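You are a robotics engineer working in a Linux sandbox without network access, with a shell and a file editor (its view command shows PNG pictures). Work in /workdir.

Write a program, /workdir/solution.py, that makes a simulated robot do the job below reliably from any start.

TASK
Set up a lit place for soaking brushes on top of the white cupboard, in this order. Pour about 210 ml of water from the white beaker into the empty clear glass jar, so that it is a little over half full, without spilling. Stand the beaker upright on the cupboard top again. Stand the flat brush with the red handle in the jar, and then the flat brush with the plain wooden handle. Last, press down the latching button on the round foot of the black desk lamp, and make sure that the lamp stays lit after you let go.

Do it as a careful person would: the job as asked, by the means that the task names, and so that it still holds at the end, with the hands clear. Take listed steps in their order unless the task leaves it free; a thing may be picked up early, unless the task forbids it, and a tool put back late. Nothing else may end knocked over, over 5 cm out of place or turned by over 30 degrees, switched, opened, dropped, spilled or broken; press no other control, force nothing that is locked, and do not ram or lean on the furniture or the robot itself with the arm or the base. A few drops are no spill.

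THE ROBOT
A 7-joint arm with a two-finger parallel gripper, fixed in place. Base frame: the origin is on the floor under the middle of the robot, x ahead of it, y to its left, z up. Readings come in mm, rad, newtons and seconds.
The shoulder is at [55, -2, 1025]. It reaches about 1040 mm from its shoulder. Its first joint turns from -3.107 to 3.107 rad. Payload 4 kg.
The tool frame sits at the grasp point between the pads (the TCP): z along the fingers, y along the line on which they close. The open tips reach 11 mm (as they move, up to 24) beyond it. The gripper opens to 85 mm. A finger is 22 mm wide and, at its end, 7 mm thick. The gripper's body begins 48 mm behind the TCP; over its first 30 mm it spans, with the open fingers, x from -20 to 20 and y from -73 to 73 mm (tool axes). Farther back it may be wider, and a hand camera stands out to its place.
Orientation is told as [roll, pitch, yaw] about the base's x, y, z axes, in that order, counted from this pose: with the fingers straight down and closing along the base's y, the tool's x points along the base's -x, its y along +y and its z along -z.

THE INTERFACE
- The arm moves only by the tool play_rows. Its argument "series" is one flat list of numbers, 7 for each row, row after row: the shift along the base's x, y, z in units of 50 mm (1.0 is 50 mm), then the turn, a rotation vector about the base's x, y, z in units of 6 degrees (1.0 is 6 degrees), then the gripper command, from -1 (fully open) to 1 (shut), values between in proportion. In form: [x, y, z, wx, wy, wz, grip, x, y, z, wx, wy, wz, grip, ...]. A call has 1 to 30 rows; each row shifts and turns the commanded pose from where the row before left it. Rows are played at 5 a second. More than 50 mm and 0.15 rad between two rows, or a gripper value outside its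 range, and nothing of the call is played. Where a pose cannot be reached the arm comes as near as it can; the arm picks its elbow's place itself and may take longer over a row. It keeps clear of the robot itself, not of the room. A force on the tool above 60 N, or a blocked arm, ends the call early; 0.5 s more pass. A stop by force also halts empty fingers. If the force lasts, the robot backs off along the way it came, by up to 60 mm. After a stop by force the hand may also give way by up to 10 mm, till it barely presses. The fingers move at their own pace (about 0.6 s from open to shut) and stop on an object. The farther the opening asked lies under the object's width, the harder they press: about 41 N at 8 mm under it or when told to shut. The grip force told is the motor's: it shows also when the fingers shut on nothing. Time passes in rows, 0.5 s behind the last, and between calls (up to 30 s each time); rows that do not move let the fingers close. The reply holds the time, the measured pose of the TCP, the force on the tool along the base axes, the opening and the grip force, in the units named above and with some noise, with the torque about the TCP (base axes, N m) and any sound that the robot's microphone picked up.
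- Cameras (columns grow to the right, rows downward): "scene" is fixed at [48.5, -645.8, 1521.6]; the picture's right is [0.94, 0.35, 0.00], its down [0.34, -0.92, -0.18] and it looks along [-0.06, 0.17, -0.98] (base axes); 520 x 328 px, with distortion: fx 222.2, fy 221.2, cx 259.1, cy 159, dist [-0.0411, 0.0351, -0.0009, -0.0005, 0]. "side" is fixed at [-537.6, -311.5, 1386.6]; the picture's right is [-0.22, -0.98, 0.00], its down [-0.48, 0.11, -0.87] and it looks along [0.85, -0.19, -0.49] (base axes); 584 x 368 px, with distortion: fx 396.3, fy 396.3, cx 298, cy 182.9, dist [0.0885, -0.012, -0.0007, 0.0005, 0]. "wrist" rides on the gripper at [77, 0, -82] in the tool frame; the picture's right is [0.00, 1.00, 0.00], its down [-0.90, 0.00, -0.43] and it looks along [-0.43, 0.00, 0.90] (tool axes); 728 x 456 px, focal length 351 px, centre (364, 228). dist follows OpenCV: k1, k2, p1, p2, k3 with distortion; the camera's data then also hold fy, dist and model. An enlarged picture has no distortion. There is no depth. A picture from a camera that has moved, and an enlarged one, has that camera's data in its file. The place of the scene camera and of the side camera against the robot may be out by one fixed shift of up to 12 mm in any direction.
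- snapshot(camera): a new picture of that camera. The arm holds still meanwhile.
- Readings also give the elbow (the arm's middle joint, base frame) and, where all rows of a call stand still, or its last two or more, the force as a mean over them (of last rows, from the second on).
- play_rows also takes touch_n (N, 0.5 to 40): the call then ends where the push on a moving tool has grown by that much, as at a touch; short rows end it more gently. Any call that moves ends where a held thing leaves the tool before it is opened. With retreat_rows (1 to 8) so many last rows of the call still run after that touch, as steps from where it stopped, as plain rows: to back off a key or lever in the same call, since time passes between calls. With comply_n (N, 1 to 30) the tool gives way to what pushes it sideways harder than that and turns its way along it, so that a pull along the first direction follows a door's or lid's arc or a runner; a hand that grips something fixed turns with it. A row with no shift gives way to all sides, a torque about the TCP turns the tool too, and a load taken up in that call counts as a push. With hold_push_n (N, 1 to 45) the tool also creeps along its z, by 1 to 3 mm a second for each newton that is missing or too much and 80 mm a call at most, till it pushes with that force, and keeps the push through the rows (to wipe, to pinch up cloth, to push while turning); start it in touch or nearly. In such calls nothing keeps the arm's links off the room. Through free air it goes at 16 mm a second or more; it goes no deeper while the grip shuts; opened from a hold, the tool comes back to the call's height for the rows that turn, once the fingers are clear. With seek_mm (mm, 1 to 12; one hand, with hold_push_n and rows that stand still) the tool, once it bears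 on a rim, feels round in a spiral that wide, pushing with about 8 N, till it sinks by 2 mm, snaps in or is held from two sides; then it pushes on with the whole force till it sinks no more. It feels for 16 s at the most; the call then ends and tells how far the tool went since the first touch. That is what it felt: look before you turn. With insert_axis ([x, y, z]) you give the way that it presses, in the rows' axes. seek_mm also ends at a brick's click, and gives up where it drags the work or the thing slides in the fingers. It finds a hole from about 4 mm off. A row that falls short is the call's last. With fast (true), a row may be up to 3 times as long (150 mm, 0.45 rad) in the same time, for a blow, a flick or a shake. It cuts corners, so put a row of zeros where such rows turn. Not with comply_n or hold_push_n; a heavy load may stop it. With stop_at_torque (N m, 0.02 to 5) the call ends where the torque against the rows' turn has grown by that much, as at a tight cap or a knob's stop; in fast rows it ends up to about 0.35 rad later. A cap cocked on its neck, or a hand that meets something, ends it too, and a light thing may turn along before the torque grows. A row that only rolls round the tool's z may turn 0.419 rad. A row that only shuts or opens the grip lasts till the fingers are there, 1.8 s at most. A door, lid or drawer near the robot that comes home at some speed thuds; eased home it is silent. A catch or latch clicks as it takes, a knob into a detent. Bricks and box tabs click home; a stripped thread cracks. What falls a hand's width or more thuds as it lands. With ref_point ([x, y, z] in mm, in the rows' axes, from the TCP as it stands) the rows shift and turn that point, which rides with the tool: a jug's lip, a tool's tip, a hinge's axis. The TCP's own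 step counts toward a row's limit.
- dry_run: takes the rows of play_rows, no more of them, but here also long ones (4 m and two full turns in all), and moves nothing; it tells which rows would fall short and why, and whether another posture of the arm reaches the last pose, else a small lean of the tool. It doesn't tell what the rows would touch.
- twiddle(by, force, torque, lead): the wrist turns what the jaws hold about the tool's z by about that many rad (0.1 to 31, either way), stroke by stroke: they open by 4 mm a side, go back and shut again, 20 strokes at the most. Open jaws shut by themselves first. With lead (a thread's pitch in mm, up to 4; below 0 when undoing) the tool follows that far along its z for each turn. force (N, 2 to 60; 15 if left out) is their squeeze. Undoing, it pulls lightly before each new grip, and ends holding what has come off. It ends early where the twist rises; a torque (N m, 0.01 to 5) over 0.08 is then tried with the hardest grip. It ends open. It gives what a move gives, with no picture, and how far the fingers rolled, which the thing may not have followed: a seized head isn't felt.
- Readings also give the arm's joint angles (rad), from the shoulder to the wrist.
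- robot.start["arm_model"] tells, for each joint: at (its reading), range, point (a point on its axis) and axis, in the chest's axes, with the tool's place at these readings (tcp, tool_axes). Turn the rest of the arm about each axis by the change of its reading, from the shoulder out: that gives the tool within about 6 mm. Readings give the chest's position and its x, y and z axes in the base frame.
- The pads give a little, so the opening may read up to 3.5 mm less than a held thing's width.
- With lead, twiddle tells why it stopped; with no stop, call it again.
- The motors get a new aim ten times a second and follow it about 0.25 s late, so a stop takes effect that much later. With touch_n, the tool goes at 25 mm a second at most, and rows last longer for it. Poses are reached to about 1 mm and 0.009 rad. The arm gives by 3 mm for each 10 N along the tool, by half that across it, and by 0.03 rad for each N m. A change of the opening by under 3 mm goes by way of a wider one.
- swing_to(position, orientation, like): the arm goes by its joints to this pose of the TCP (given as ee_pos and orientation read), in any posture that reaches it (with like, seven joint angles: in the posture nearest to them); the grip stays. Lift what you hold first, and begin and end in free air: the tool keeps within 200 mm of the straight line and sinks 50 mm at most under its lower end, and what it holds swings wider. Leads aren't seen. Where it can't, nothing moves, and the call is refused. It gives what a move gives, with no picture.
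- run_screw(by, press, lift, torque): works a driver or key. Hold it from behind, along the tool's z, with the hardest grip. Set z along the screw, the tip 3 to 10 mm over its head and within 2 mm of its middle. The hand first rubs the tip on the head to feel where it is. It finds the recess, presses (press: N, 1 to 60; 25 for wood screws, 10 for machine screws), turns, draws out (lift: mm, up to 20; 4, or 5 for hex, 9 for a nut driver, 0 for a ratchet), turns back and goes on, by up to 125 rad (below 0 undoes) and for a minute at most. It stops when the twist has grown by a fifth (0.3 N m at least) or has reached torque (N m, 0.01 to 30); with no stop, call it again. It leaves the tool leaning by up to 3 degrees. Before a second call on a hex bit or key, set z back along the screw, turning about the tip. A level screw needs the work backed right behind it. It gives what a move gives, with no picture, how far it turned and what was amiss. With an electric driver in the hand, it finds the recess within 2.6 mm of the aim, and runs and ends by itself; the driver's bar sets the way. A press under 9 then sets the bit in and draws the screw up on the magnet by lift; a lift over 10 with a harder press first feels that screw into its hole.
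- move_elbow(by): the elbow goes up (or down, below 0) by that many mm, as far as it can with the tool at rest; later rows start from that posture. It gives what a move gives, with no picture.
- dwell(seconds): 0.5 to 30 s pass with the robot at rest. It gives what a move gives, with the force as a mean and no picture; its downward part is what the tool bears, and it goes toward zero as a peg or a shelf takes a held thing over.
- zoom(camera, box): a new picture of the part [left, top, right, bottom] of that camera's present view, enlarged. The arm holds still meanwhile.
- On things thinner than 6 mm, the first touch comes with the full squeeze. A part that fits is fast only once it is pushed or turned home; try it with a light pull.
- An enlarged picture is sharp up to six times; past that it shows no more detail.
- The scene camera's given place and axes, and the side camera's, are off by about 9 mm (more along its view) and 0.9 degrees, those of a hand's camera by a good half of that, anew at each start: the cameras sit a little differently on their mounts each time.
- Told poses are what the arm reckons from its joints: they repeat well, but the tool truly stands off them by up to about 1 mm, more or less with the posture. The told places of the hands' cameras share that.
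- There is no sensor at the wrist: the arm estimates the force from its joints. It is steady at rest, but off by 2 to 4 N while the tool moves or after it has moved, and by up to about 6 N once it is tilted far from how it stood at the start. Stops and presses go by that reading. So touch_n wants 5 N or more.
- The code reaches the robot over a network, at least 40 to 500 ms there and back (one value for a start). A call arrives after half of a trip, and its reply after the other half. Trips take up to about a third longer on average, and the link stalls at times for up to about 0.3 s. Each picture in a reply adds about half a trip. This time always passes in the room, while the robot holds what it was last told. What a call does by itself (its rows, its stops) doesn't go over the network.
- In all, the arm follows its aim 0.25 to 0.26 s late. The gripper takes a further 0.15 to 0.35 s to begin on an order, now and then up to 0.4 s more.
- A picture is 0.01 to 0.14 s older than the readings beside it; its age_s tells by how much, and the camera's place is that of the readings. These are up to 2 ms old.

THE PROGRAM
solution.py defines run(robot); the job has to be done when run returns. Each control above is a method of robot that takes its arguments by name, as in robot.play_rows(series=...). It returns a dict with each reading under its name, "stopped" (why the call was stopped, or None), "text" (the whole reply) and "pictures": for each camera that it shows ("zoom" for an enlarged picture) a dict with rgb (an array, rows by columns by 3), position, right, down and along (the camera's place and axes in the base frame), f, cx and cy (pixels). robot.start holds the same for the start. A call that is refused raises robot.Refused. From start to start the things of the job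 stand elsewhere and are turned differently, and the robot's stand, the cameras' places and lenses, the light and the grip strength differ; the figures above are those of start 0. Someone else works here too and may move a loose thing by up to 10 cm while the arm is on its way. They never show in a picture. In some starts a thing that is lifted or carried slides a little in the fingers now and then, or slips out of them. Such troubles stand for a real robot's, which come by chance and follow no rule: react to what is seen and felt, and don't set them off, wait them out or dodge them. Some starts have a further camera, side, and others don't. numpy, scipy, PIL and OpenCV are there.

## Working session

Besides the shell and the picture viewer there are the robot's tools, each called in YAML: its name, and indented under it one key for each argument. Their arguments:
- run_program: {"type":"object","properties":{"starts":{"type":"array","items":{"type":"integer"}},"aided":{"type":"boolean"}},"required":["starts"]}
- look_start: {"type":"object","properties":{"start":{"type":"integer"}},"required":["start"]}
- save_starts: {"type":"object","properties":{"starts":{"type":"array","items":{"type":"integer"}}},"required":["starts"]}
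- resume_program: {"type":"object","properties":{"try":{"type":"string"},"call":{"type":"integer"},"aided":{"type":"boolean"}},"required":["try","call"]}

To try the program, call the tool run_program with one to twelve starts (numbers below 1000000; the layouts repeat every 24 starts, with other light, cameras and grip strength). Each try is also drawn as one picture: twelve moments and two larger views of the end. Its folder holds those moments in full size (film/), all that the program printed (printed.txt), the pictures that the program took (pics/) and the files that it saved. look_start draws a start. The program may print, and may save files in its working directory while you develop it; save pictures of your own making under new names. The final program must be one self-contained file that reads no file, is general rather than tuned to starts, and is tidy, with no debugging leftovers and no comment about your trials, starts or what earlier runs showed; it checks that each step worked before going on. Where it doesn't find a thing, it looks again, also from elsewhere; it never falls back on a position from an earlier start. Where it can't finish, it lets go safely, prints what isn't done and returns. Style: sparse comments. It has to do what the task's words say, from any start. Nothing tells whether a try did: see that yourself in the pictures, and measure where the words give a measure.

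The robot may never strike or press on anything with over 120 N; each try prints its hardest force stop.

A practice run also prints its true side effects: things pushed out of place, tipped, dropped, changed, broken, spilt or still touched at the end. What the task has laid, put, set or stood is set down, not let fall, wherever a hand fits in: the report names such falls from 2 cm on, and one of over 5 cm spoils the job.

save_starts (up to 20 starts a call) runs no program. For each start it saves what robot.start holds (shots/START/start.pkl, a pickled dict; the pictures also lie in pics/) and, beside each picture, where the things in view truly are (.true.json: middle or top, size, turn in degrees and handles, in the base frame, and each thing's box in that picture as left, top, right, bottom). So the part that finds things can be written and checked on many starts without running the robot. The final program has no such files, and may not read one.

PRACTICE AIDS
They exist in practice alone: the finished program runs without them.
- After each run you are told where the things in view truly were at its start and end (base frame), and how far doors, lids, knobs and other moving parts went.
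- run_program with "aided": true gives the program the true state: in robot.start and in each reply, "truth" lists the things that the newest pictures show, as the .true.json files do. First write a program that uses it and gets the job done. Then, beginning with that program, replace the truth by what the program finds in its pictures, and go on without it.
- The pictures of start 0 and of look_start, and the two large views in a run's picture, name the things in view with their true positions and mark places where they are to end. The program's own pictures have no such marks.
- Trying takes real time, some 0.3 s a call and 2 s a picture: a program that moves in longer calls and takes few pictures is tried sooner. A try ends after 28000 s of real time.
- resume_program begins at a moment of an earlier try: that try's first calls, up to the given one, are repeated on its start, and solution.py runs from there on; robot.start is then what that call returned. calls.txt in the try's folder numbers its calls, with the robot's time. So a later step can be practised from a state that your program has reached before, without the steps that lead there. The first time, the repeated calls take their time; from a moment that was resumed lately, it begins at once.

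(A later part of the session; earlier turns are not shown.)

```bash
cd /workdir/dev; cat s1_kin.py s2_arm.py
```

```text
from contextlib import suppress
from itertools import product
from typing import NamedTuple

import cv2
import numpy as np
from scipy import ndimage
from scipy.optimize import least_squares
from scipy.signal import fftconvolve
from scipy.spatial.transform import Rotation

UP = np.array([0.0, 0.0, 1.0])
HAND_DOWN = np.diag([-1.0, 1.0, -1.0])
CAMERA_AT = np.array([77.0, 0.0, -82.0])
CAMERA_TILT = 25.4

# Sizes of the things, in mm.
TOP, TOP_DEPTH = 800.0, 402.0
BEAKER_HEIGHT, BEAKER_OUT, BEAKER_IN, BEAKER_FLOOR, BEAKER_TAPER = 120.0, 47.5, 45.0, 4.0, 0.04
JAR_HEIGHT, JAR_OUT, JAR_IN, JAR_FLOOR = 95.0, 39.0, 36.5, 5.0
BRUSH_LENGTH, BRUSH_THICKNESS = 200.0, 10.0
FOOT_RADIUS, BUTTON_RADIUS, BUTTON_HEIGHT = 85.0, 8.0, 25.0
WANTED_ML = 210.0


class Failed(Exception):
    pass


class NoWay(Failed):
    pass


# ---------------------------------------------------------------- geometry

def unit(v):
    v = np.asarray(v, float)
    return v / np.maximum(np.linalg.norm(v, axis=-1, keepdims=True), 1e-9)


def norm(v):
    return np.linalg.norm(v, axis=-1)


def level(v):
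    return np.asarray(v, float) * [1, 1, 0]


def at_height(p, z):
    return np.array([p[0], p[1], z], float)


def heading(degrees):
    a = np.radians(degrees)
    return np.stack([np.cos(a), np.sin(a), 0 * a], -1)


def dot(a, b):
    return (a * b).sum(-1)


def grid(*values):
    return [v.ravel() for v in np.meshgrid(*values, indexing="ij")]


def apply(R, v):
    return (R @ np.asarray(v, float)[..., None])[..., 0]


def turn(vector):
    vector = np.asarray(vector, float)
    return Rotation.from_rotvec(vector.reshape(-1, 3)).as_matrix().reshape(vector.shape + (3,))


def turn_about(axis, degrees):
    return turn(np.radians(degrees)[..., None] * np.asarray(axis, float))


def turn_between(R0, R1):
    R = R1 @ np.swapaxes(R0, -1, -2)
    return Rotation.from_matrix(R.reshape(-1, 3, 3)).as_rotvec().reshape(R.shape[:-1])


def frame(z, x):
    z = unit(z)
    x = unit(x - z * dot(x, z)[..., None])
    x, z = np.broadcast_arrays(x, z)
    return np.stack([x, np.cross(z, x), z], -1)


def tipped(axis, towards, degrees):
    a = np.radians(degrees)[..., None]
    return np.cos(a) * axis + np.sin(a) * towards


def segment_distance(points, a, b):
    t = np.clip((points - a) @ (b - a) / max((b - a) @ (b - a), 1e-9), 0, 1)
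    return norm(points - a - t[..., None] * (b - a))


def cylinder_distance(points, centre, radius, top):
    out = norm(points[..., :2] - centre[:2]) - radius
    over = points[..., 2] - top
    return np.hypot(np.maximum(out, 0), np.maximum(over, 0)) + np.minimum(np.maximum(out, over), 0)


def between(a, b, n):
    """n poses on the straight way from pose a (left out) to pose b; works on batches too."""
    w = turn_between(a[1], b[1])
    return [(a[0] + (b[0] - a[0]) * k / n, turn(w * k / n) @ a[1]) for k in range(1, n + 1)]


def steps(a, b, mm, rad):
    return max(1, int(np.ceil(max(np.max(norm(b[0] - a[0])) / mm, np.max(norm(turn_between(a[1], b[1]))) / rad))))


def subdivide(poses, mm, rad):
    return [pose for a, b in zip(poses, poses[1:]) for pose in between(a, b, steps(a, b, mm, rad))]


def shifted(pose, by):
    return pose[0] + by, pose[1]


def picked(poses, index):
    return [(p[index], R[index]) for p, R in poses]


class Kinematics:
    """The arm's model; every method works on a batch of postures."""

    def __init__(self, start):
        model = start["arm_model"]
        chest, origin = np.array(start["chest axes"]).T, np.array(start["chest position"])
        self.zero = np.array(model["at"])
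        self.low, self.high = np.array(model["range"]).T
        self.points = np.array(model["point"]) @ chest.T + origin
        self.axes = unit(np.array(model["axis"]) @ chest.T)
        self.tcp = chest @ model["tcp"] + origin
        self.tool = Rotation.from_matrix(chest @ np.array(model["tool_axes"]).T).as_matrix()
        self.skew = np.array([np.cross(np.eye(3), a) for a in self.axes])
        self.shoulder = self.points[1]
        self.upper, self.fore = norm(self.points[[3, 5]] - self.points[[1, 3]])
        self.hand = norm(self.tcp - self.points[5])

    def forward(self, q):
        d = (q - self.zero)[..., None, None]
        turns = np.eye(3) + np.sin(d) * self.skew + (1 - np.cos(d)) * (self.skew @ self.skew)
        R, t = np.broadcast_to(np.eye(3), (len(q), 3, 3)), np.zeros((len(q), 3))
        joints, axes = [], []
        for i in range(7):
            joints.append(R @ self.points[i] + t)
            axes.append(R @ self.axes[i])
            R = R @ turns[:, i]
            t = joints[-1] - R @ self.points[i]
        return R @ self.tcp + t, R @ self.tool, np.stack(joints, 1), np.stack(axes, 1)

    def towards(self, q, p, R, rounds, free=1.0):
        """Least-motion steps to a pose, as the robot's own controller takes them."""
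        for k in range(rounds + 1):
            now_p, now_R, joints, axes = self.forward(q)
            error = np.concatenate([(p - now_p) / 1000, turn_between(now_R, R)], 1)
            if k == rounds:
                return q, np.maximum(norm(error[:, :3]) * 1000, norm(error[:, 3:]) * 200)
            Jt = np.concatenate([np.cross(axes, now_p[:, None] - joints) / 1000, axes], 2) * np.reshape(free, (-1, 1))
            dq = (Jt @ np.linalg.solve(Jt.swapaxes(1, 2) @ Jt + 2e-5 * np.eye(6), error[..., None]))[..., 0]
            q = q + dq * np.minimum(1, 0.4 / np.maximum(np.abs(dq).max(1, keepdims=True), 1e-9))

    def postures(self, p, R, swivel, flip):
        """Joint angles for poses, with the third joint at swivel and the wrist flipped or not."""
        wrist = p - R[:, :, 2] * self.hand
        d = wrist - self.shoulder
        reach = np.clip(norm(d), 150, self.upper + self.fore - 5)
        bend = np.arccos((reach ** 2 - self.upper ** 2 - self.fore ** 2) / (2 * self.upper * self.fore))
        along, across = self.upper + self.fore * np.cos(bend), self.fore * np.sin(bend)
        ahead, aside = across * np.cos(swivel), across * np.sin(swivel)
        rise = np.clip(d[:, 2] * reach / norm(d) / np.hypot(along, ahead), -1, 1)
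        pitch = np.arccos(rise) - np.arctan2(ahead, along)
        yaw = np.arctan2(d[:, 1], d[:, 0]) + np.arctan2(aside, along * np.sin(pitch) + ahead * np.cos(pitch))
        q = np.stack([yaw, pitch, swivel + 0 * yaw, bend, 0 * yaw, 0 * yaw, 0 * yaw], 1)
        _, straight, _, axes = self.forward(q)
        basis = np.stack([np.cross(axes[:, 5], axes[:, 4]), axes[:, 5], axes[:, 4]], 2)
        M = basis.swapaxes(1, 2) @ R @ straight.swapaxes(1, 2) @ basis
        sign = np.where(flip, -1.0, 1.0)
        q[:, 4] = np.arctan2(sign * M[:, 1, 2], sign * M[:, 0, 2])
        q[:, 5] = sign * np.arccos(np.clip(M[:, 2, 2], -1, 1))
        q[:, 6] = np.arctan2(sign * M[:, 2, 1], -sign * M[:, 2, 0]) * np.sign((axes[:, 4] * axes[:, 6]).sum(1))
        q, miss = self.towards(q, p, R, 6, np.arange(7) != 2)
        return (q + np.pi) % (2 * np.pi) - np.pi, miss

    def slack(self, q):
        return np.minimum(q - self.low, self.high - q).min(-1)


# ---------------------------------------------------------------- the room and the arm

def finger_reach(opening):
    return 24.3 - 57.2 * (1 - np.sqrt(1 - ((opening / 2 - 5) / 57.2) ** 2))


def finger_balls(opening):
    tip = finger_reach(opening)
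    return np.array([(x, side * (opening / 2 + 3.5), tip - z, 5)
                     for side in (-1, 1) for x in (-6, 6) for z in (5, 17, 30)])


def hand_balls(opening):
    """Balls (x, y, z, radius in tool axes) that cover the hand but for its pads."""
    half, tip = opening / 2, finger_reach(opening)
    links = [(half + 12, tip - 47), (0.6 * half + 30, -48), (0.15 * half + 50, -72)]
    return np.array([(0, side * y, z, 15) for side in (-1, 1) for y, z in links] + [
        (0, 0, -70, 24), (0, 0, -108, 40), (0, 0, -140, 41), (0, 0, -175, 41), (0, 0, -210, 41), (0, 0, -258, 58),
        (0, 0, -310, 72), (82, 0, -96, 26), (55, 0, -110, 12), (55, -26, -147, 24), (55, 26, -147, 24),
        (55, 0, -147, 24), (-45, 0, -108, 25)])


def whole_hand(opening):
    return np.vstack([hand_balls(opening), finger_balls(opening)])


class Room:
    """What is known to stand where. The cupboard's front is a point on its door gap and the way out to the robot."""

    def __init__(self, front, out, cameras):
        self.cameras = cameras
        self.places = {}
        self.standing = []
        self.set_front(front, out)

    def set_front(self, front, out):
        self.front, self.out = at_height(front, TOP), unit(level(out))
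        self.along = np.cross(self.out, UP)

    def from_wall(self, points):
        return (points - self.front) @ self.out + TOP_DEPTH

    def overhang(self, points):
        first = min(dot(place, self.along) for place in self.places.values())
        return np.maximum(np.maximum(dot(points - self.front, self.out) + 50, first + 30 - dot(points, self.along)), 0)

    def distance(self, points, skip=()):
        found = [self.from_wall(points)] + [norm(points - camera) - 45 for camera in self.cameras]
        if "top" not in skip:
            found.append(points[..., 2] - TOP)
        for name, radius, height in (("beaker", BEAKER_OUT, BEAKER_HEIGHT), ("jar", JAR_OUT, JAR_HEIGHT),
                                     ("foot", FOOT_RADIUS, BUTTON_HEIGHT)):
            if name in self.places and name not in skip:
                found.append(cylinder_distance(points, self.places[name], radius, TOP + height))
        if "foot" in self.places:
            base, knee, head, shade = (self.places["foot"] + self.out * out + UP * up
                                       for out, up in ((0, 25), (-78, 275), (200, 420), (212, 368)))
            found += [segment_distance(points, base, knee) - 20, segment_distance(points, knee, head) - 16,
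                      norm(points - shade) - 105]
        if "standing" not in skip:
            found += [segment_distance(points, a, b) - 7 for a, b in self.standing]
        return np.min(found, 0)

    def gap(self, poses, balls, skip=()):
        """The least free space round the balls over a list of poses (or of batches of poses)."""
        centres = (p[..., None, :] + balls[:, :3] @ np.swapaxes(R, -1, -2) for p, R in poses)
        return np.min([(self.distance(points, skip) - balls[:, 3]).min(-1) for points in centres], 0)

    def link_gap(self, joints):
        elbow, wrist = joints[:, 3, None], joints[:, 5, None]
        return self.distance(elbow + (wrist - elbow) * np.linspace(0, 1, 6)[:, None]).min(-1) - 65


class Arm:
    def __init__(self, robot):
        self.robot, self.kinematics, self.room = robot, Kinematics(robot.start), None
        self.grip, self.load, self.chance = -1.0, np.zeros((0, 4)), np.random.default_rng(0)
        self.read(robot.start)
        self.pose = self.measured

    def read(self, reply):
        self.q = np.array(reply["joint angles"], float)
        self.measured = (np.array(reply["ee_pos"], float),
                         Rotation.from_euler("xyz", reply["orientation"]).as_matrix() @ HAND_DOWN)
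        self.opening = reply["opening"]

    def balls(self):
        return np.vstack([whole_hand(self.opening), self.load])

    def settle(self, reply, pose):
        self.read(reply)
        give = 1.2 * norm(reply["contact_force"])
        arrived = not reply["stopped"] and steps(self.measured, pose, max(7, 3 + give), 0.07) == 1
        self.pose = pose if arrived else self.measured
        return arrived

    def play(self, poses, **options):
        """One row for each pose. False if the arm stopped short."""
        for first in range(0, len(poses), 30):
            part, series = poses[first:first + 30], []
            for (p0, R0), (p1, R1) in zip([self.pose] + part, part):
                series += [*(p1 - p0) / 50, *np.degrees(turn_between(R0, R1)) / 6, self.grip]
            if not self.settle(self.robot.play_rows(series=[float(v) for v in series], **options), part[-1]):
                return False
        return True

    def follow(self, poses, mm=25, rad=0.1, **options):
        return self.play(subdivide([self.pose] + poses, mm, rad), **options)

    def move(self, poses, mm=25, rad=0.1, **options):
        if not self.follow(poses, mm, rad, **options):
            raise Failed("the arm was stopped on its way")

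    def retrace(self, way):
        """Goes back to the start of a way from wherever on it the hand is."""
        if way:
            poses = way[:1] + subdivide(way, 14, 0.05)
            nearest = np.argmin([norm(p - self.pose[0]) + 200 * norm(turn_between(R, self.pose[1])) for p, R in poses])
            self.move(poses[max(nearest - 1, 0)::-1], 22, 0.08)

    def open_to(self, opening):
        self.grip = float(np.clip(1 - opening / 42.5, -1, 1))
        self.play([self.pose])

    def wait(self, seconds):
        self.read(self.robot.dwell(seconds=seconds))

    def ease(self, q, keys):
        """Plays the key poses through on the model; the worse the arm stands on the way, the lower the mark."""
        mark, travel = np.full(len(q), 0.0), 0.0
        for pose in [keys[0]] + subdivide(keys, 60, 0.22):
            before = q
            q, miss = self.kinematics.towards(q, *pose, 3)
            slack, gap = self.kinematics.slack(q), self.room.link_gap(self.kinematics.forward(q)[2])
            cost = (80 * np.maximum(0.4 - slack, 0) + 60 * np.maximum(0.45 - q[:, 3], 0) + 0.5 * np.maximum(35 - gap, 0)
                    + 30 * np.maximum(0.35 - np.abs(q[:, 5]), 0) + 30 * np.maximum(-0.5 - q[:, 1], 0)
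                    + 40 * np.maximum(np.abs(q - before).max(1) - 0.4, 0))
            mark = np.minimum(mark, np.where((miss > 2) | (slack < 0.08) | (gap < 8), -np.inf, -cost))
            travel = travel + norm(q - before)
        return mark - 0.8 * travel

    def choose(self, keys, merit, from_here=False, near=None):
        """The best of a batch of motions that the arm can follow: its index, first posture and mark, or None."""
        order = [i for i in np.argsort(-merit, kind="stable") if np.isfinite(merit[i])]
        size, best = 160 if from_here else 70, (-np.inf, None)
        for first in range(0, min(len(order), 8 * size), size):
            index = np.array(order[first:first + size])
            if best[0] > merit[index[0]] - 8:
                break
            if from_here:
                q, mark = np.tile(self.q, (len(index), 1)), merit[index]
                way = [tuple(np.repeat(v[None], len(index), 0) for v in self.pose)] + picked(keys, index)
            else:
                index, swivel, flip = grid(index, (0.0, -0.5, 0.5), (False, True))
                q, miss = self.kinematics.postures(*picked(keys, index)[0], swivel, flip)
                good = (miss < 1) & (self.kinematics.slack(q) > 0.08)
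                if not good.any():
                    continue
                index, q = index[good], q[good]
                detour = 1.5 * norm(q - self.q) + (0 if near is None else 6 * norm(q - near))
                mark, way = merit[index] - 4 * np.abs(q[:, 2]) - detour, picked(keys, index)
            mark = mark + self.ease(q, way)
            if mark.max() > best[0]:
                best = mark.max(), (index[mark.argmax()], q[mark.argmax()], mark.max())
        return best[1]

    def swing(self, q):
        p, R = (v[0] for v in self.kinematics.forward(q[None])[:2])
        orientation = Rotation.from_matrix(R @ HAND_DOWN).as_euler("xyz")
        reply = self.robot.swing_to(position=p.tolist(), orientation=orientation.tolist(), like=q.tolist())
        return self.settle(reply, (p, R))

    def overhang(self, p, R):
        """How far the thing in the hand is beyond the part of the top that is known."""
        return self.room.overhang(p + apply(R, self.load[:, :3].mean(0))) if len(self.load) else 0 * p[..., 0]

    def sweep_of(self, a, b):
        """For a batch of joint moves, the free space at each stage and the greatest overhang."""
        a, b = np.broadcast_arrays(np.atleast_2d(a), np.atleast_2d(b))
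        p, R, joints, _ = self.kinematics.forward(np.linspace(a, b, 24, axis=1).reshape(-1, 7))
        ahead = norm(level(p - self.kinematics.shoulder)) - 200
        gaps = np.min([self.room.gap([(p, R)], self.balls()), self.room.link_gap(joints), ahead], 0)
        return gaps.reshape(-1, 24), self.overhang(p, R).reshape(-1, 24).max(1)

    def route_to(self, goal):
        """The postures on a clear way to the goal: none between, or one or two drawn from round the direct way."""
        (direct,), _ = self.sweep_of(self.q, goal)
        rise, least = 1.5 * np.arange(24) - 3, min(direct[0] - 4, direct[-1] - 4, 12)
        leaving, arriving = np.minimum(direct[0] + rise, 40), np.minimum(direct[-1] + rise[::-1], 40)

        def cost(a, b, wanted):
            gaps, overhang = self.sweep_of(a, b)
            total = np.maximum(wanted - gaps, 0).max(1) + 2 * norm(b - a) + 0.08 * overhang
            return np.where(gaps.min(1) < least, np.inf, total)

        routes = [(cost(self.q, goal, np.minimum(leaving, arriving))[0], [])]
        if routes[0][0] > 2 * norm(goal - self.q) + 3:
            vias = np.linspace(self.q, goal, 9).repeat(24, 0)
            scatter = self.chance.normal([0, -0.2, 0, 0, 0, 0, 0], [0.3, 0.25, 0.1, 0.3, 0.25, 0.3, 0.2], vias.shape)
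            vias += scatter * self.chance.uniform(0.3, 1.4, (len(vias), 1))
            vias = vias[self.kinematics.slack(vias) > 0.12]
            out, back = cost(self.q, vias, leaving), cost(vias, goal, arriving)
            i, j = grid(np.argsort(out + norm(vias - self.q))[:12], np.argsort(back + norm(vias - goal))[:12])
            routes += [(mark, [via]) for mark, via in zip(out + back + 1, vias)]
            marks = out[i] + cost(vias[i], vias[j], 40) + back[j] + 2
            routes += [(mark, [a, b]) for mark, a, b in zip(marks, vias[i], vias[j])]
        mark, route = min(routes, key=lambda found: found[0])
        return [self.q, *route, goal] if np.isfinite(mark) else None

    def legs(self, a, b):
        """Splits a joint move till each part keeps close to a straight line, so that the robot takes it as planned."""
        p = self.kinematics.forward(np.linspace(a, b, 12))[0]
        if segment_distance(p, p[0], p[-1]).max() < 90 and p[:, 2].min() > min(p[0, 2], p[-1, 2]) - 20:
            return [b]
        return self.legs(a, (a + b) / 2) + self.legs((a + b) / 2, b)

    def travel(self, goal):
        route = self.route_to(goal) or self.route_to(goal) or self.route_to(goal)
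        if route is None:
            raise NoWay("there is no clear way for the arm")
        for a, b in zip(route, route[1:]):
            for q in self.legs(a, b):
                try:
                    arrived = self.swing(q)
                except self.robot.Refused:
                    p, R = self.kinematics.forward(np.linspace(self.q, q, 9)[1:])[:2]
                    arrived = self.follow(list(zip(p, R)), 35, 0.12)
                if not arrived:
                    raise Failed("the arm was stopped on its way")
```

```bash
cd /workdir/dev; cat s4_plans.py
```

```text
# ---------------------------------------------------------------- motions
# A thing has a pose like the tool's. The beaker: middle of the rim, z up its axis, x to the pouring lip.
# A brush: end of the bristles, z along the handle, x out of the flat side that lay uppermost.

PINCH_OPENING, BRUSH_OPENING, CARRY = 42.0, 30.0, 125.0


def relative(tool, thing):
    back = np.swapaxes(tool[1], -1, -2)
    return apply(back, thing[0] - tool[0]), back @ thing[1]


def carried(tool, held):
    return tool[0] + apply(tool[1], held[0]), tool[1] @ held[1]


def holding(thing, held):
    R = thing[1] @ np.swapaxes(held[1], -1, -2)
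    return thing[0] - apply(R, held[0]), R


def backed(pose, mm):
    return shifted(pose, -mm * pose[1][..., 2])


def allowed(gap, least, plenty, weight=1.0):
    return np.where(gap < least, -np.inf, weight * (np.minimum(gap, plenty) - plenty))


def in_reach(arm, poses):
    model = arm.kinematics
    far = np.array([norm(p - R[..., 2] * model.hand - model.shoulder) for p, R in poses])
    return np.where((far.min(0) > 275) & (far.max(0) < model.upper + model.fore - 6), 0, -np.inf)


def beaker_balls():
    ring = heading(np.arange(0, 360, 20))
    return np.vstack([np.c_[ring * (r - 3) - UP * z, np.full(len(ring), 3)]
                      for z, r in ((2, BEAKER_OUT), (40, 46.5), (80, 45), (BEAKER_HEIGHT - 3, 43.5))])


def brush_balls(width):
    head = [(0, y * (width / 2 - 5), z, 5) for y in (-1, 0, 1) for z in (5, 18, 31, 44, 57)]
    return np.array(head + [(0, 0, z, 6) for z in np.linspace(70, BRUSH_LENGTH - 5, 11)])


def plan_look(arm, target, distance, slant, skip=(), unlike=(), like=None, facing=None, beam=25):
    """A posture from which the hand's camera sees the target above the fingers."""
    room = arm.room
    tilt, azimuth, roll, scale = grid(np.clip(slant + np.array([0, -12, 12, 26]), 2, 75), np.arange(0, 360, 30),
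                                      np.arange(0, 360, 30), (1.0, 1.25))
    sight = tipped(-UP, heading(azimuth), tilt)
    R = frame(sight, heading(roll)) @ turn_about([0, 1, 0], CAMERA_TILT - 13)
    camera = target - sight * (distance * scale)[:, None]
    pose = camera - R @ CAMERA_AT, R
    ray = target - sight[:, None] * np.linspace(60, distance, 8)[:, None]
    merit = (allowed(room.gap([pose], arm.balls()), 15, 40) + in_reach(arm, [pose]) - 0.5 * np.abs(tilt - slant)
             - 40 * (scale - 1) - np.maximum(beam - room.distance(ray, skip + ("top",)).min(1), 0)
             + 3 * dot(R[..., 0], -room.out) - 0.2 * arm.overhang(*pose))
    if like is not None:
        merit -= 15 * norm(turn_between(arm.kinematics.forward(like[None])[1], R))
    if facing is not None:
        merit += 25 * dot(heading(roll), facing)
    for other in unlike:
        merit -= 25 * np.maximum(1.4 - norm(turn_between(other, R)), 0)
    found = arm.choose([pose], merit, near=like)
    return found and found[1]


def beaker_grip(place, azimuth, side, lean):
    """The pinch on the wall opposite the lip, and the pose that this gives the beaker."""
    lip = -heading(azimuth)
    ahead = side[..., None] * np.cross(UP, lip)
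    rim = place + UP * BEAKER_HEIGHT + 0 * lip
    return (rim - 46 * lip - 12 * UP, frame(tipped(-UP, ahead, lean), ahead)), (rim, frame(UP, lip))


def sagged(grip, beaker):
    """The beaker's pose once it hangs from the pinch."""
    sag = turn_about(beaker[1][:, 1], 2.3)
    return grip[0] + sag @ (beaker[0] - grip[0]) + 2 * unit(level(grip[1][:, 0])) - beaker[1][:, 0], sag @ beaker[1]


def pinch_depth(held):
    """How far the TCP is below the held beaker's rim."""
    return held[0] @ held[1][:, 2]


def at_fingertips(held):
    return shifted(held, -held[1][:, 2] * (pinch_depth(held) + 14))


def brimming_tilt(ml):
    """The tilt at which so much water stands level with the beaker's lip."""
    tilts, z = np.arange(89.0, 5, -1), np.arange(BEAKER_FLOOR + 0.5, BEAKER_HEIGHT)[:, None]
    radius = beaker_radius(z)
    wet = np.arccos(np.clip((BEAKER_IN - (BEAKER_HEIGHT - z) / np.tan(np.radians(tilts))) / radius, -1, 1))
    return np.interp(ml, (radius ** 2 * (wet - np.sin(wet) * np.cos(wet))).sum(0) / 1000, tilts)


def over_jar(mouth, way, beyond, tilt, clear=4.0):
    """The tilted beaker, as low as it can be over the jar with its lip so far beyond the middle."""
    R = frame(tipped(UP, way, tilt), way)
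    rise = min(BEAKER_HEIGHT * np.cos(np.radians(tilt)), (JAR_OUT + beyond) * np.tan(np.radians(88 - tilt)))
    return mouth + way * beyond + UP * (rise + clear) - R[..., 0] * BEAKER_OUT, R


def way_to_jar(mouth, way, side, ready):
    """From beside the jar, where the camera sees it past the beaker, to just short of pouring."""
    beside = mouth - 120 * side[..., None] * np.cross(UP, way) + UP * (CARRY + BEAKER_HEIGHT - JAR_HEIGHT)
    return [(beside, frame(UP, way))] + [over_jar(mouth, way, 8, ready * part, clear)
                                         for part, clear in ((0.25, 28), (0.62, 24), (0.88, 14), (1.0, 4))]


def pouring(mouth, way, onset, end):
    """One pose a row. The flow begins and ends briskly, since a trickle runs back along the outer wall."""
    jump = min(13.0, 0.6 * (end - onset))
    rows = [(8, onset - 1), (8, onset + 0.35 * jump), (6, onset + 0.77 * jump), (3, onset + jump)]
    rows += [(0, tilt) for tilt in np.linspace(onset + jump, end, max(2, round((end - onset - jump) / 1.8) + 1))[1:]]
    return [over_jar(mouth, way, *row) for row in rows + [(3, end - 7), (8, end - 13), (14, end - 15)]]


def pour_merits(arm, mouth, way, side, held):
    room = arm.room
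    beakers = way_to_jar(mouth, way, side, 43.0) + [over_jar(mouth, way, 0, tilt) for tilt in (60.0, 76.0)]
    tools = [holding(beaker, held) for beaker in beakers]
    merit = (allowed(room.gap(tools, hand_balls(8), ("beaker",)), 5, 25, 1.5) + in_reach(arm, tools)
             + allowed(room.gap(beakers, beaker_balls(), ("beaker", "jar")), 3, 10, 3)
             - 1.6 * norm(level(mouth - room.places["jar"])))
    return [tools[k] for k in (0, 1, 4, 6)], merit


def pour_options(room, *more):
    azimuth, offset, *more = grid(np.arange(0, 360, 10), (0, 4, 8, 12), *more)
    return room.places["jar"] + UP * JAR_HEIGHT + room.out * offset[:, None], azimuth, *more


def plan_pour(arm, held, side):
    mouth, azimuth = pour_options(arm.room)
    way = heading(azimuth)
    found = arm.choose(*pour_merits(arm, mouth, way, np.full(len(way), side), held), from_here=True)
    return found and (mouth[found[0]] - arm.room.places["jar"], way[found[0]])


def way_to_beaker(grip):
    return [shifted(backed(grip, 55), UP * 60), backed(grip, 55), grip, shifted(grip, UP * CARRY)]


def plan_beaker(arm):
    """A pinch from which the pouring can follow without letting go."""
    room = arm.room
    mouth, pour_azimuth, side, lean = pour_options(room, (-1, 1), (25, 35))
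    held = relative(*beaker_grip(room.places["beaker"], pour_azimuth + 180, side, lean))
    pour_keys, pour_merit = pour_merits(arm, mouth, heading(pour_azimuth), side, held)
    best_offset = pour_merit.reshape(36, 4, 4).max(1, keepdims=True).repeat(4, 1).ravel()
    possible = np.flatnonzero(np.isfinite(pour_merit) & (pour_merit == best_offset))
    index, swing = grid(possible, (0, -30, 30, -60, 60, -100, 100))
    options = pour_azimuth[index] + 180 + swing, side[index], lean[index]
    keys = way_to_beaker(beaker_grip(room.places["beaker"], *options)[0])
    merit = (pour_merit[index] + allowed(room.gap(keys, whole_hand(PINCH_OPENING), ("beaker",)), 5, 25, 1.5)
             + in_reach(arm, keys) - 0.04 * np.abs(swing) - 0.2 * (lean[index] - 25))
    found = arm.choose(keys + picked(pour_keys, index), merit)
    return found and ([v[found[0]] for v in options], *found[1:])


def free_spots(room, home, held, brushes):
    """Shifts from the beaker's first place, none towards the near end of the top, at which it can be set down."""
    along, out = grid((0, 30, 60), (0, -30, 30, -60, 60, -110, 110))
    shifts = room.along * along[:, None] + room.out * out[:, None]
    places = home[0] + shifts, np.broadcast_to(home[1], (len(shifts), 3, 3))
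    free = np.min([room.gap([places], beaker_balls(), ("beaker", "top")), lying_gap(places[0], brushes) - BEAKER_OUT,
                   room.gap(way_to_beaker(holding(places, held)), whole_hand(PINCH_OPENING), ("beaker",)),
                   dot(room.front - places[0], room.out) - 40], 0)
    return shifts[np.argsort(norm(shifts) + 30 * np.maximum(2 - free, 0))[:4]]


def brush_grip(brush, at, lean, roll, side):
    """Pads across the brush so far from its tip, with their lowest corner just over the top."""
    way = -brush[1][..., 2]
    R = turn_about(way, roll) @ frame(tipped(-UP, way, lean), -side[..., None] * way)
    ends = brush[0] - way * at[..., None] + UP * (1.5 - BRUSH_THICKNESS / 2)
    rise = 11 * np.abs(R[..., 2, 0]) + 13 * np.abs(R[..., 2, 1])
    return ends + UP * rise[..., None] - R[..., 2] * finger_reach(11), R


def way_to_brush(grip):
    return [shifted(backed(grip, 70), UP * 60), backed(grip, 45), grip,
            shifted(grip, UP * 30), shifted(backed(grip, 30), UP * 130)]


def brush_grip_merits(arm, keys):
    room = arm.room
    return (allowed(room.gap(keys, hand_balls(BRUSH_OPENING)), 4, 15, 2) + in_reach(arm, keys)
            + allowed(room.gap(keys, finger_balls(BRUSH_OPENING), ("top",)), 3, 10, 2))


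def standing_brush(jar, azimuth, lean, inset, twist, width):
    """The tip on the jar's floor and the handle inset from the rim; twist turns the flat side from the leaning way."""
    way = heading(azimuth)
    R = frame(tipped(UP, way, lean), heading(azimuth + twist))
    foot = JAR_IN - inset - (JAR_HEIGHT - JAR_FLOOR) * np.tan(np.radians(lean))
    rise = JAR_FLOOR + BRUSH_THICKNESS / 2 * np.abs(R[..., 2, 0]) + width / 2 * np.abs(R[..., 2, 1])
    return jar + way * foot[..., None] + UP * rise[..., None], R


def way_into_jar(jar, brush, held):
    down, way = holding(brush, held), unit(level(brush[1][..., 2]))
    entry = way * np.maximum(dot(jar - brush[0], way), 0)[..., None]
    return [shifted(down, entry + UP * (JAR_HEIGHT + 30)), shifted(down, entry + UP * (JAR_HEIGHT - 15)), down,
            backed(down, 45), shifted(backed(down, 70), UP * 60)]


def standing_options(arm, held, width, leans, insets):
    room, jar, balls = arm.room, arm.room.places["jar"], brush_balls(width)
    *options, twist, back = grid(np.arange(0, 360, 15), leans, insets, (0, -22, 22, -45, 45), (0, 180))
    options.append(twist + back)
    brush = standing_brush(jar, *options, width)
    keys = way_into_jar(jar, brush, held)
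    points = brush[0][:, None] + balls[:, :3] @ brush[1].swapaxes(1, 2)
    inside = (JAR_IN - norm(level(points - jar)) - balls[:, 3])[:, balls[:, 2] < 60].min(1)
    brushes = [carried(key, held) for key in keys[:3]]
    merit = (allowed(room.gap(keys, whole_hand(BRUSH_OPENING)), 4, 20, 1.5) + in_reach(arm, keys)
             + allowed(room.gap(brushes, balls, ("jar", "top", "standing")), 3, 12, 1.5)
             + allowed(inside, 2, 6, 3) - 0.15 * np.abs(twist))
    for tip, end in room.standing:
        passed = points[:, None] + UP * np.arange(0, JAR_HEIGHT + 30, 12)[:, None, None]
        neck = tip + 0.26 * (end - tip)
        gaps = np.minimum(segment_distance(passed, tip, end) - 6, segment_distance(passed, tip, neck) - 12)
        merit += allowed((gaps - balls[:, 3]).min((1, 2)), -9, 4, 3)
    return options, keys, merit


def plan_standing(arm, held, width, blocked=()):
    """The first brush is leant as it will come to rest; the second goes in steeply beside it."""
    room = arm.room
    options, keys, merit = standing_options(arm, held, width, (4,), (9, 13, 17))
    if not room.standing:
        second = np.maximum(merit.reshape(24, -1).max(1), -40)
        beside = np.max([np.roll(second, k) for k in (-7, -6, -5, 5, 6, 7)], 0)
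        options, keys, merit = standing_options(arm, held, width, (28, 20, 12), (9,))
        at_rest = room.from_wall(room.places["jar"] + heading(options[0]) * 92)
        merit += beside[options[0] // 15] + 0.5 * (options[1] - 28) + 0.3 * np.minimum(at_rest, 0)
    for azimuth in blocked:
        merit -= 40 * ramp(dot(heading(options[0]), heading(azimuth)), 0.5, 1)
    found = arm.choose(keys, merit)
    return found and ([v[found[0]] for v in options], *found[1:])


def lying_gap(points, others):
    """Free space between points and the brushes that lie about."""
    return np.min([np.full(points.shape[:-1], 99.0)] + [
        segment_distance(level(points), level(p), level(p + R[:, 2] * length)) - half
        for p, R in others for length, half in ((60, 15), (BRUSH_LENGTH, 7))], 0)


def brush_grip_options(arm, brush, others, *options):
    keys = way_to_brush(brush_grip(brush, *options))
    p, R = keys[2]
    pads = p[:, None] + finger_balls(BRUSH_OPENING)[[0, 3, 6, 9], :3] @ R.swapaxes(1, 2)
    beside = allowed(lying_gap(pads, others).min(1) - 5, 1, 8, 2)
    return keys, brush_grip_merits(arm, keys) + beside - 1.2 * np.abs(options[2])


def plan_brush(arm, brush, others, width):
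    """A grip from which the camera sees the handle's end and neck, and the brush can be stood in the jar."""
    best = (-50, None)
    for lean, spots in ((20, (150, 140, 160, 130)), (30, (150, 140, 160, 130)), (12, (140, 130))):
        options = grid(spots, (lean,), (0, -8, 8), (1,))
        keys, merit = brush_grip_options(arm, brush, others, *options)
        merit += -0.6 * abs(lean - 22) - 0.3 * np.abs(options[0] - 150)
        found = merit.max() > best[0] and arm.choose(keys, merit)
        if found and found[2] > best[0]:
            chosen = [v[found[0]] for v in options]
            then = plan_standing(arm, relative(brush_grip(brush, *chosen), brush), width)
            mark = then and found[2] + max(then[2], -25)
            if then and mark > best[0]:
                best = mark, (chosen, found[1], mark)
    return best[1]


def any_grip():
    return grid((85, 75, 100, 120, 140), (0, -15, 15, -30, 30, -45), (0, -8, 8), (1, -1))


def better_places(arm, brush, others):
    """Free places on the top at which a brush would lie handy, the best first."""
    room = arm.room
    ends = [dot(room.places[name] - room.front, room.along) for name in ("beaker", "jar", "foot")]
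    along, back, azimuth = grid(np.arange(min(ends) + 100, max(ends), 40), np.arange(60, 380, 40),
                                np.arange(0, 360, 20))
    places = lying_brush(room.front + room.along * along[:, None] - room.out * back[:, None], heading(azimuth))
    points = places[0][:, None] + places[1][:, None, :, 2] * np.linspace(0, BRUSH_LENGTH, 9)[:, None]
    free = np.min([room.distance(points, ("top",)) - 12, lying_gap(points, others),
                   dot(room.front - points, room.out)], 0).min(1)
    usual = [np.full(len(free), v) for v in (150, 20, 0, 1)]
    liking = (allowed(free, 22, 40) + brush_grip_options(arm, places, others, *usual)[1]
              - 0.04 * norm(points[:, 4] - brush_middle(brush)) - 2 * norm(turn_between(brush[1], places[1])))
    return [(places[0][i], places[1][i]) for i in np.argsort(-liking)[:40] if np.isfinite(liking[i])]


def plan_relay(arm, brush, others, width):
    """For a brush that lies awkwardly: any grip on it, its first posture, a better place to lay it and, where it
    cannot be carried there low and straight, the posture over that place."""
    room, balls, options = arm.room, brush_balls(width), any_grip()
    keys, merit = brush_grip_options(arm, brush, others, *options)
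    merit -= 0.15 * np.abs(options[0] - 85) + 0.25 * np.abs(options[1])
    held, least = relative(keys[2], brush), min(room.gap([brush], balls, ("top",)) - 1, 8)
    for low, place in product((True, False), better_places(arm, brush, others)):
        there, more = brush_grip_options(arm, place, others, *options)
        carry = way_to_lay(keys[3], there[2]) if low else keys[4:]
        aloft = [carried(pose, held) for pose in subdivide([keys[3]] + carry[:2], 40, 0.25)]
        more += (allowed(room.gap(aloft, balls, ("top",)), least, 8)
                 + allowed(room.gap(subdivide([keys[3]] + carry, 40, 0.25), hand_balls(12)), 4, 15))
        found = arm.choose(keys[:4] + carry, merit + more)
        arrives = found and (low or arm.choose(picked(there, [found[0]]), np.zeros(1), near=found[1]))
        then = arrives and plan_brush(arm, place, others, width)
        if then and then[2] > -38:
            return [v[found[0]] for v in options], found[1], place, None if low else arrives[1]
    return None


def way_to_lay(lifted, down):
    towards = unit(level(down[0] - lifted[0])) * np.minimum(norm(level(down[0] - lifted[0])), 45)[..., None]
    return [shifted(lifted, towards + UP * 10), shifted(down, UP * 40), down]


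def way_to_press(point, azimuth, lean):
    ahead = heading(azimuth)
    R = frame(tipped(-UP, ahead, lean), ahead)
    touch = point - R[..., 2] * finger_reach(0) + R[..., 0] * 9, R
    return [shifted(backed(touch, 60), UP * 20), shifted(touch, UP * 12), shifted(touch, -UP * 4)]


def drag_options(arm, brush, pulls):
    """Shut fingertips that come down on the top behind a brush and sweep it along."""
    tip, (_, across, axis) = brush[0], brush[1].T
    index, at, behind, *options = grid(np.arange(len(pulls)), (85, 105, 130, 160), (12, 14.5, 18, 22),
                                       np.arange(0, 360, 20), (15, 30, 38, 45))
    beside = -across * (behind * np.sign(pulls[index] @ across))[:, None]
    options.insert(0, tip + axis * at[:, None] + beside - UP * BRUSH_THICKNESS / 2)
    hover, near, _ = way_to_press(*options)
    p, R = down = shifted(near, -UP * 12)
    keys = [hover, near, down, shifted(down, pulls[index]), shifted(hover, pulls[index])]
    fingers = p[:, None] + finger_balls(0)[:, :3] @ R.swapaxes(1, 2)
    merit = (allowed(segment_distance(fingers, tip, tip + axis * BRUSH_LENGTH).min(1) - 11, 1.5, 4)
             + allowed(arm.room.gap(keys, finger_balls(0), ("top",)), 2, 8) + in_reach(arm, keys)
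             + allowed(arm.room.gap(keys, hand_balls(0)), 4, 15) - 0.2 * (at - 85) - 0.1 * options[2] - 0.1 * behind)
    return index, options, keys, merit


def plan_drag(arm, brush, others, width):
    """For a brush that no grip reaches: a sweep of the fingertips that draws it clear."""
    room, balls = arm.room, brush_balls(width)

    def free(pose):
        points = pose[0] + balls[:, :3] @ pose[1].T
        return np.array([room.gap([pose], balls, ("top",)), lying_gap(points, others).min() - 5,
                         30 - room.overhang(brush_middle(pose))])

    def gain(pull):
        if any((free(shifted(brush, pull * part)) < np.minimum(free(brush) - 3, 4)).any() for part in (0.3, 0.6, 1)):
            return -np.inf
        merits = brush_grip_options(arm, shifted(brush, pull), others, *any_grip())[1]
        return np.maximum(merits, -40).mean() + 0.2 * min(free(shifted(brush, pull))[0], 60)

    pulls = 70 * turn_about(UP, np.add.outer((0, 180), (0, -20, 20, -40, 40)).ravel()) @ brush[1][:, 1]
    index, options, keys, merit = drag_options(arm, brush, pulls)
    found = arm.choose(keys, merit + np.array([gain(pull) for pull in pulls])[index])
    return found and ([v[found[0]] for v in options], found[1], pulls[index[found[0]]])


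def plan_button(arm, button):
    options = grid(np.arange(0, 360, 15), (15, 22, 30, 38))
    keys = way_to_press(button, *options)
    merit = allowed(arm.room.gap(keys, hand_balls(0)), 6, 25, 1.5) + in_reach(arm, keys) - 0.5 * options[1]
    found = arm.choose(keys, merit)
    return found and ([v[found[0]] for v in options], *found[1:])
```

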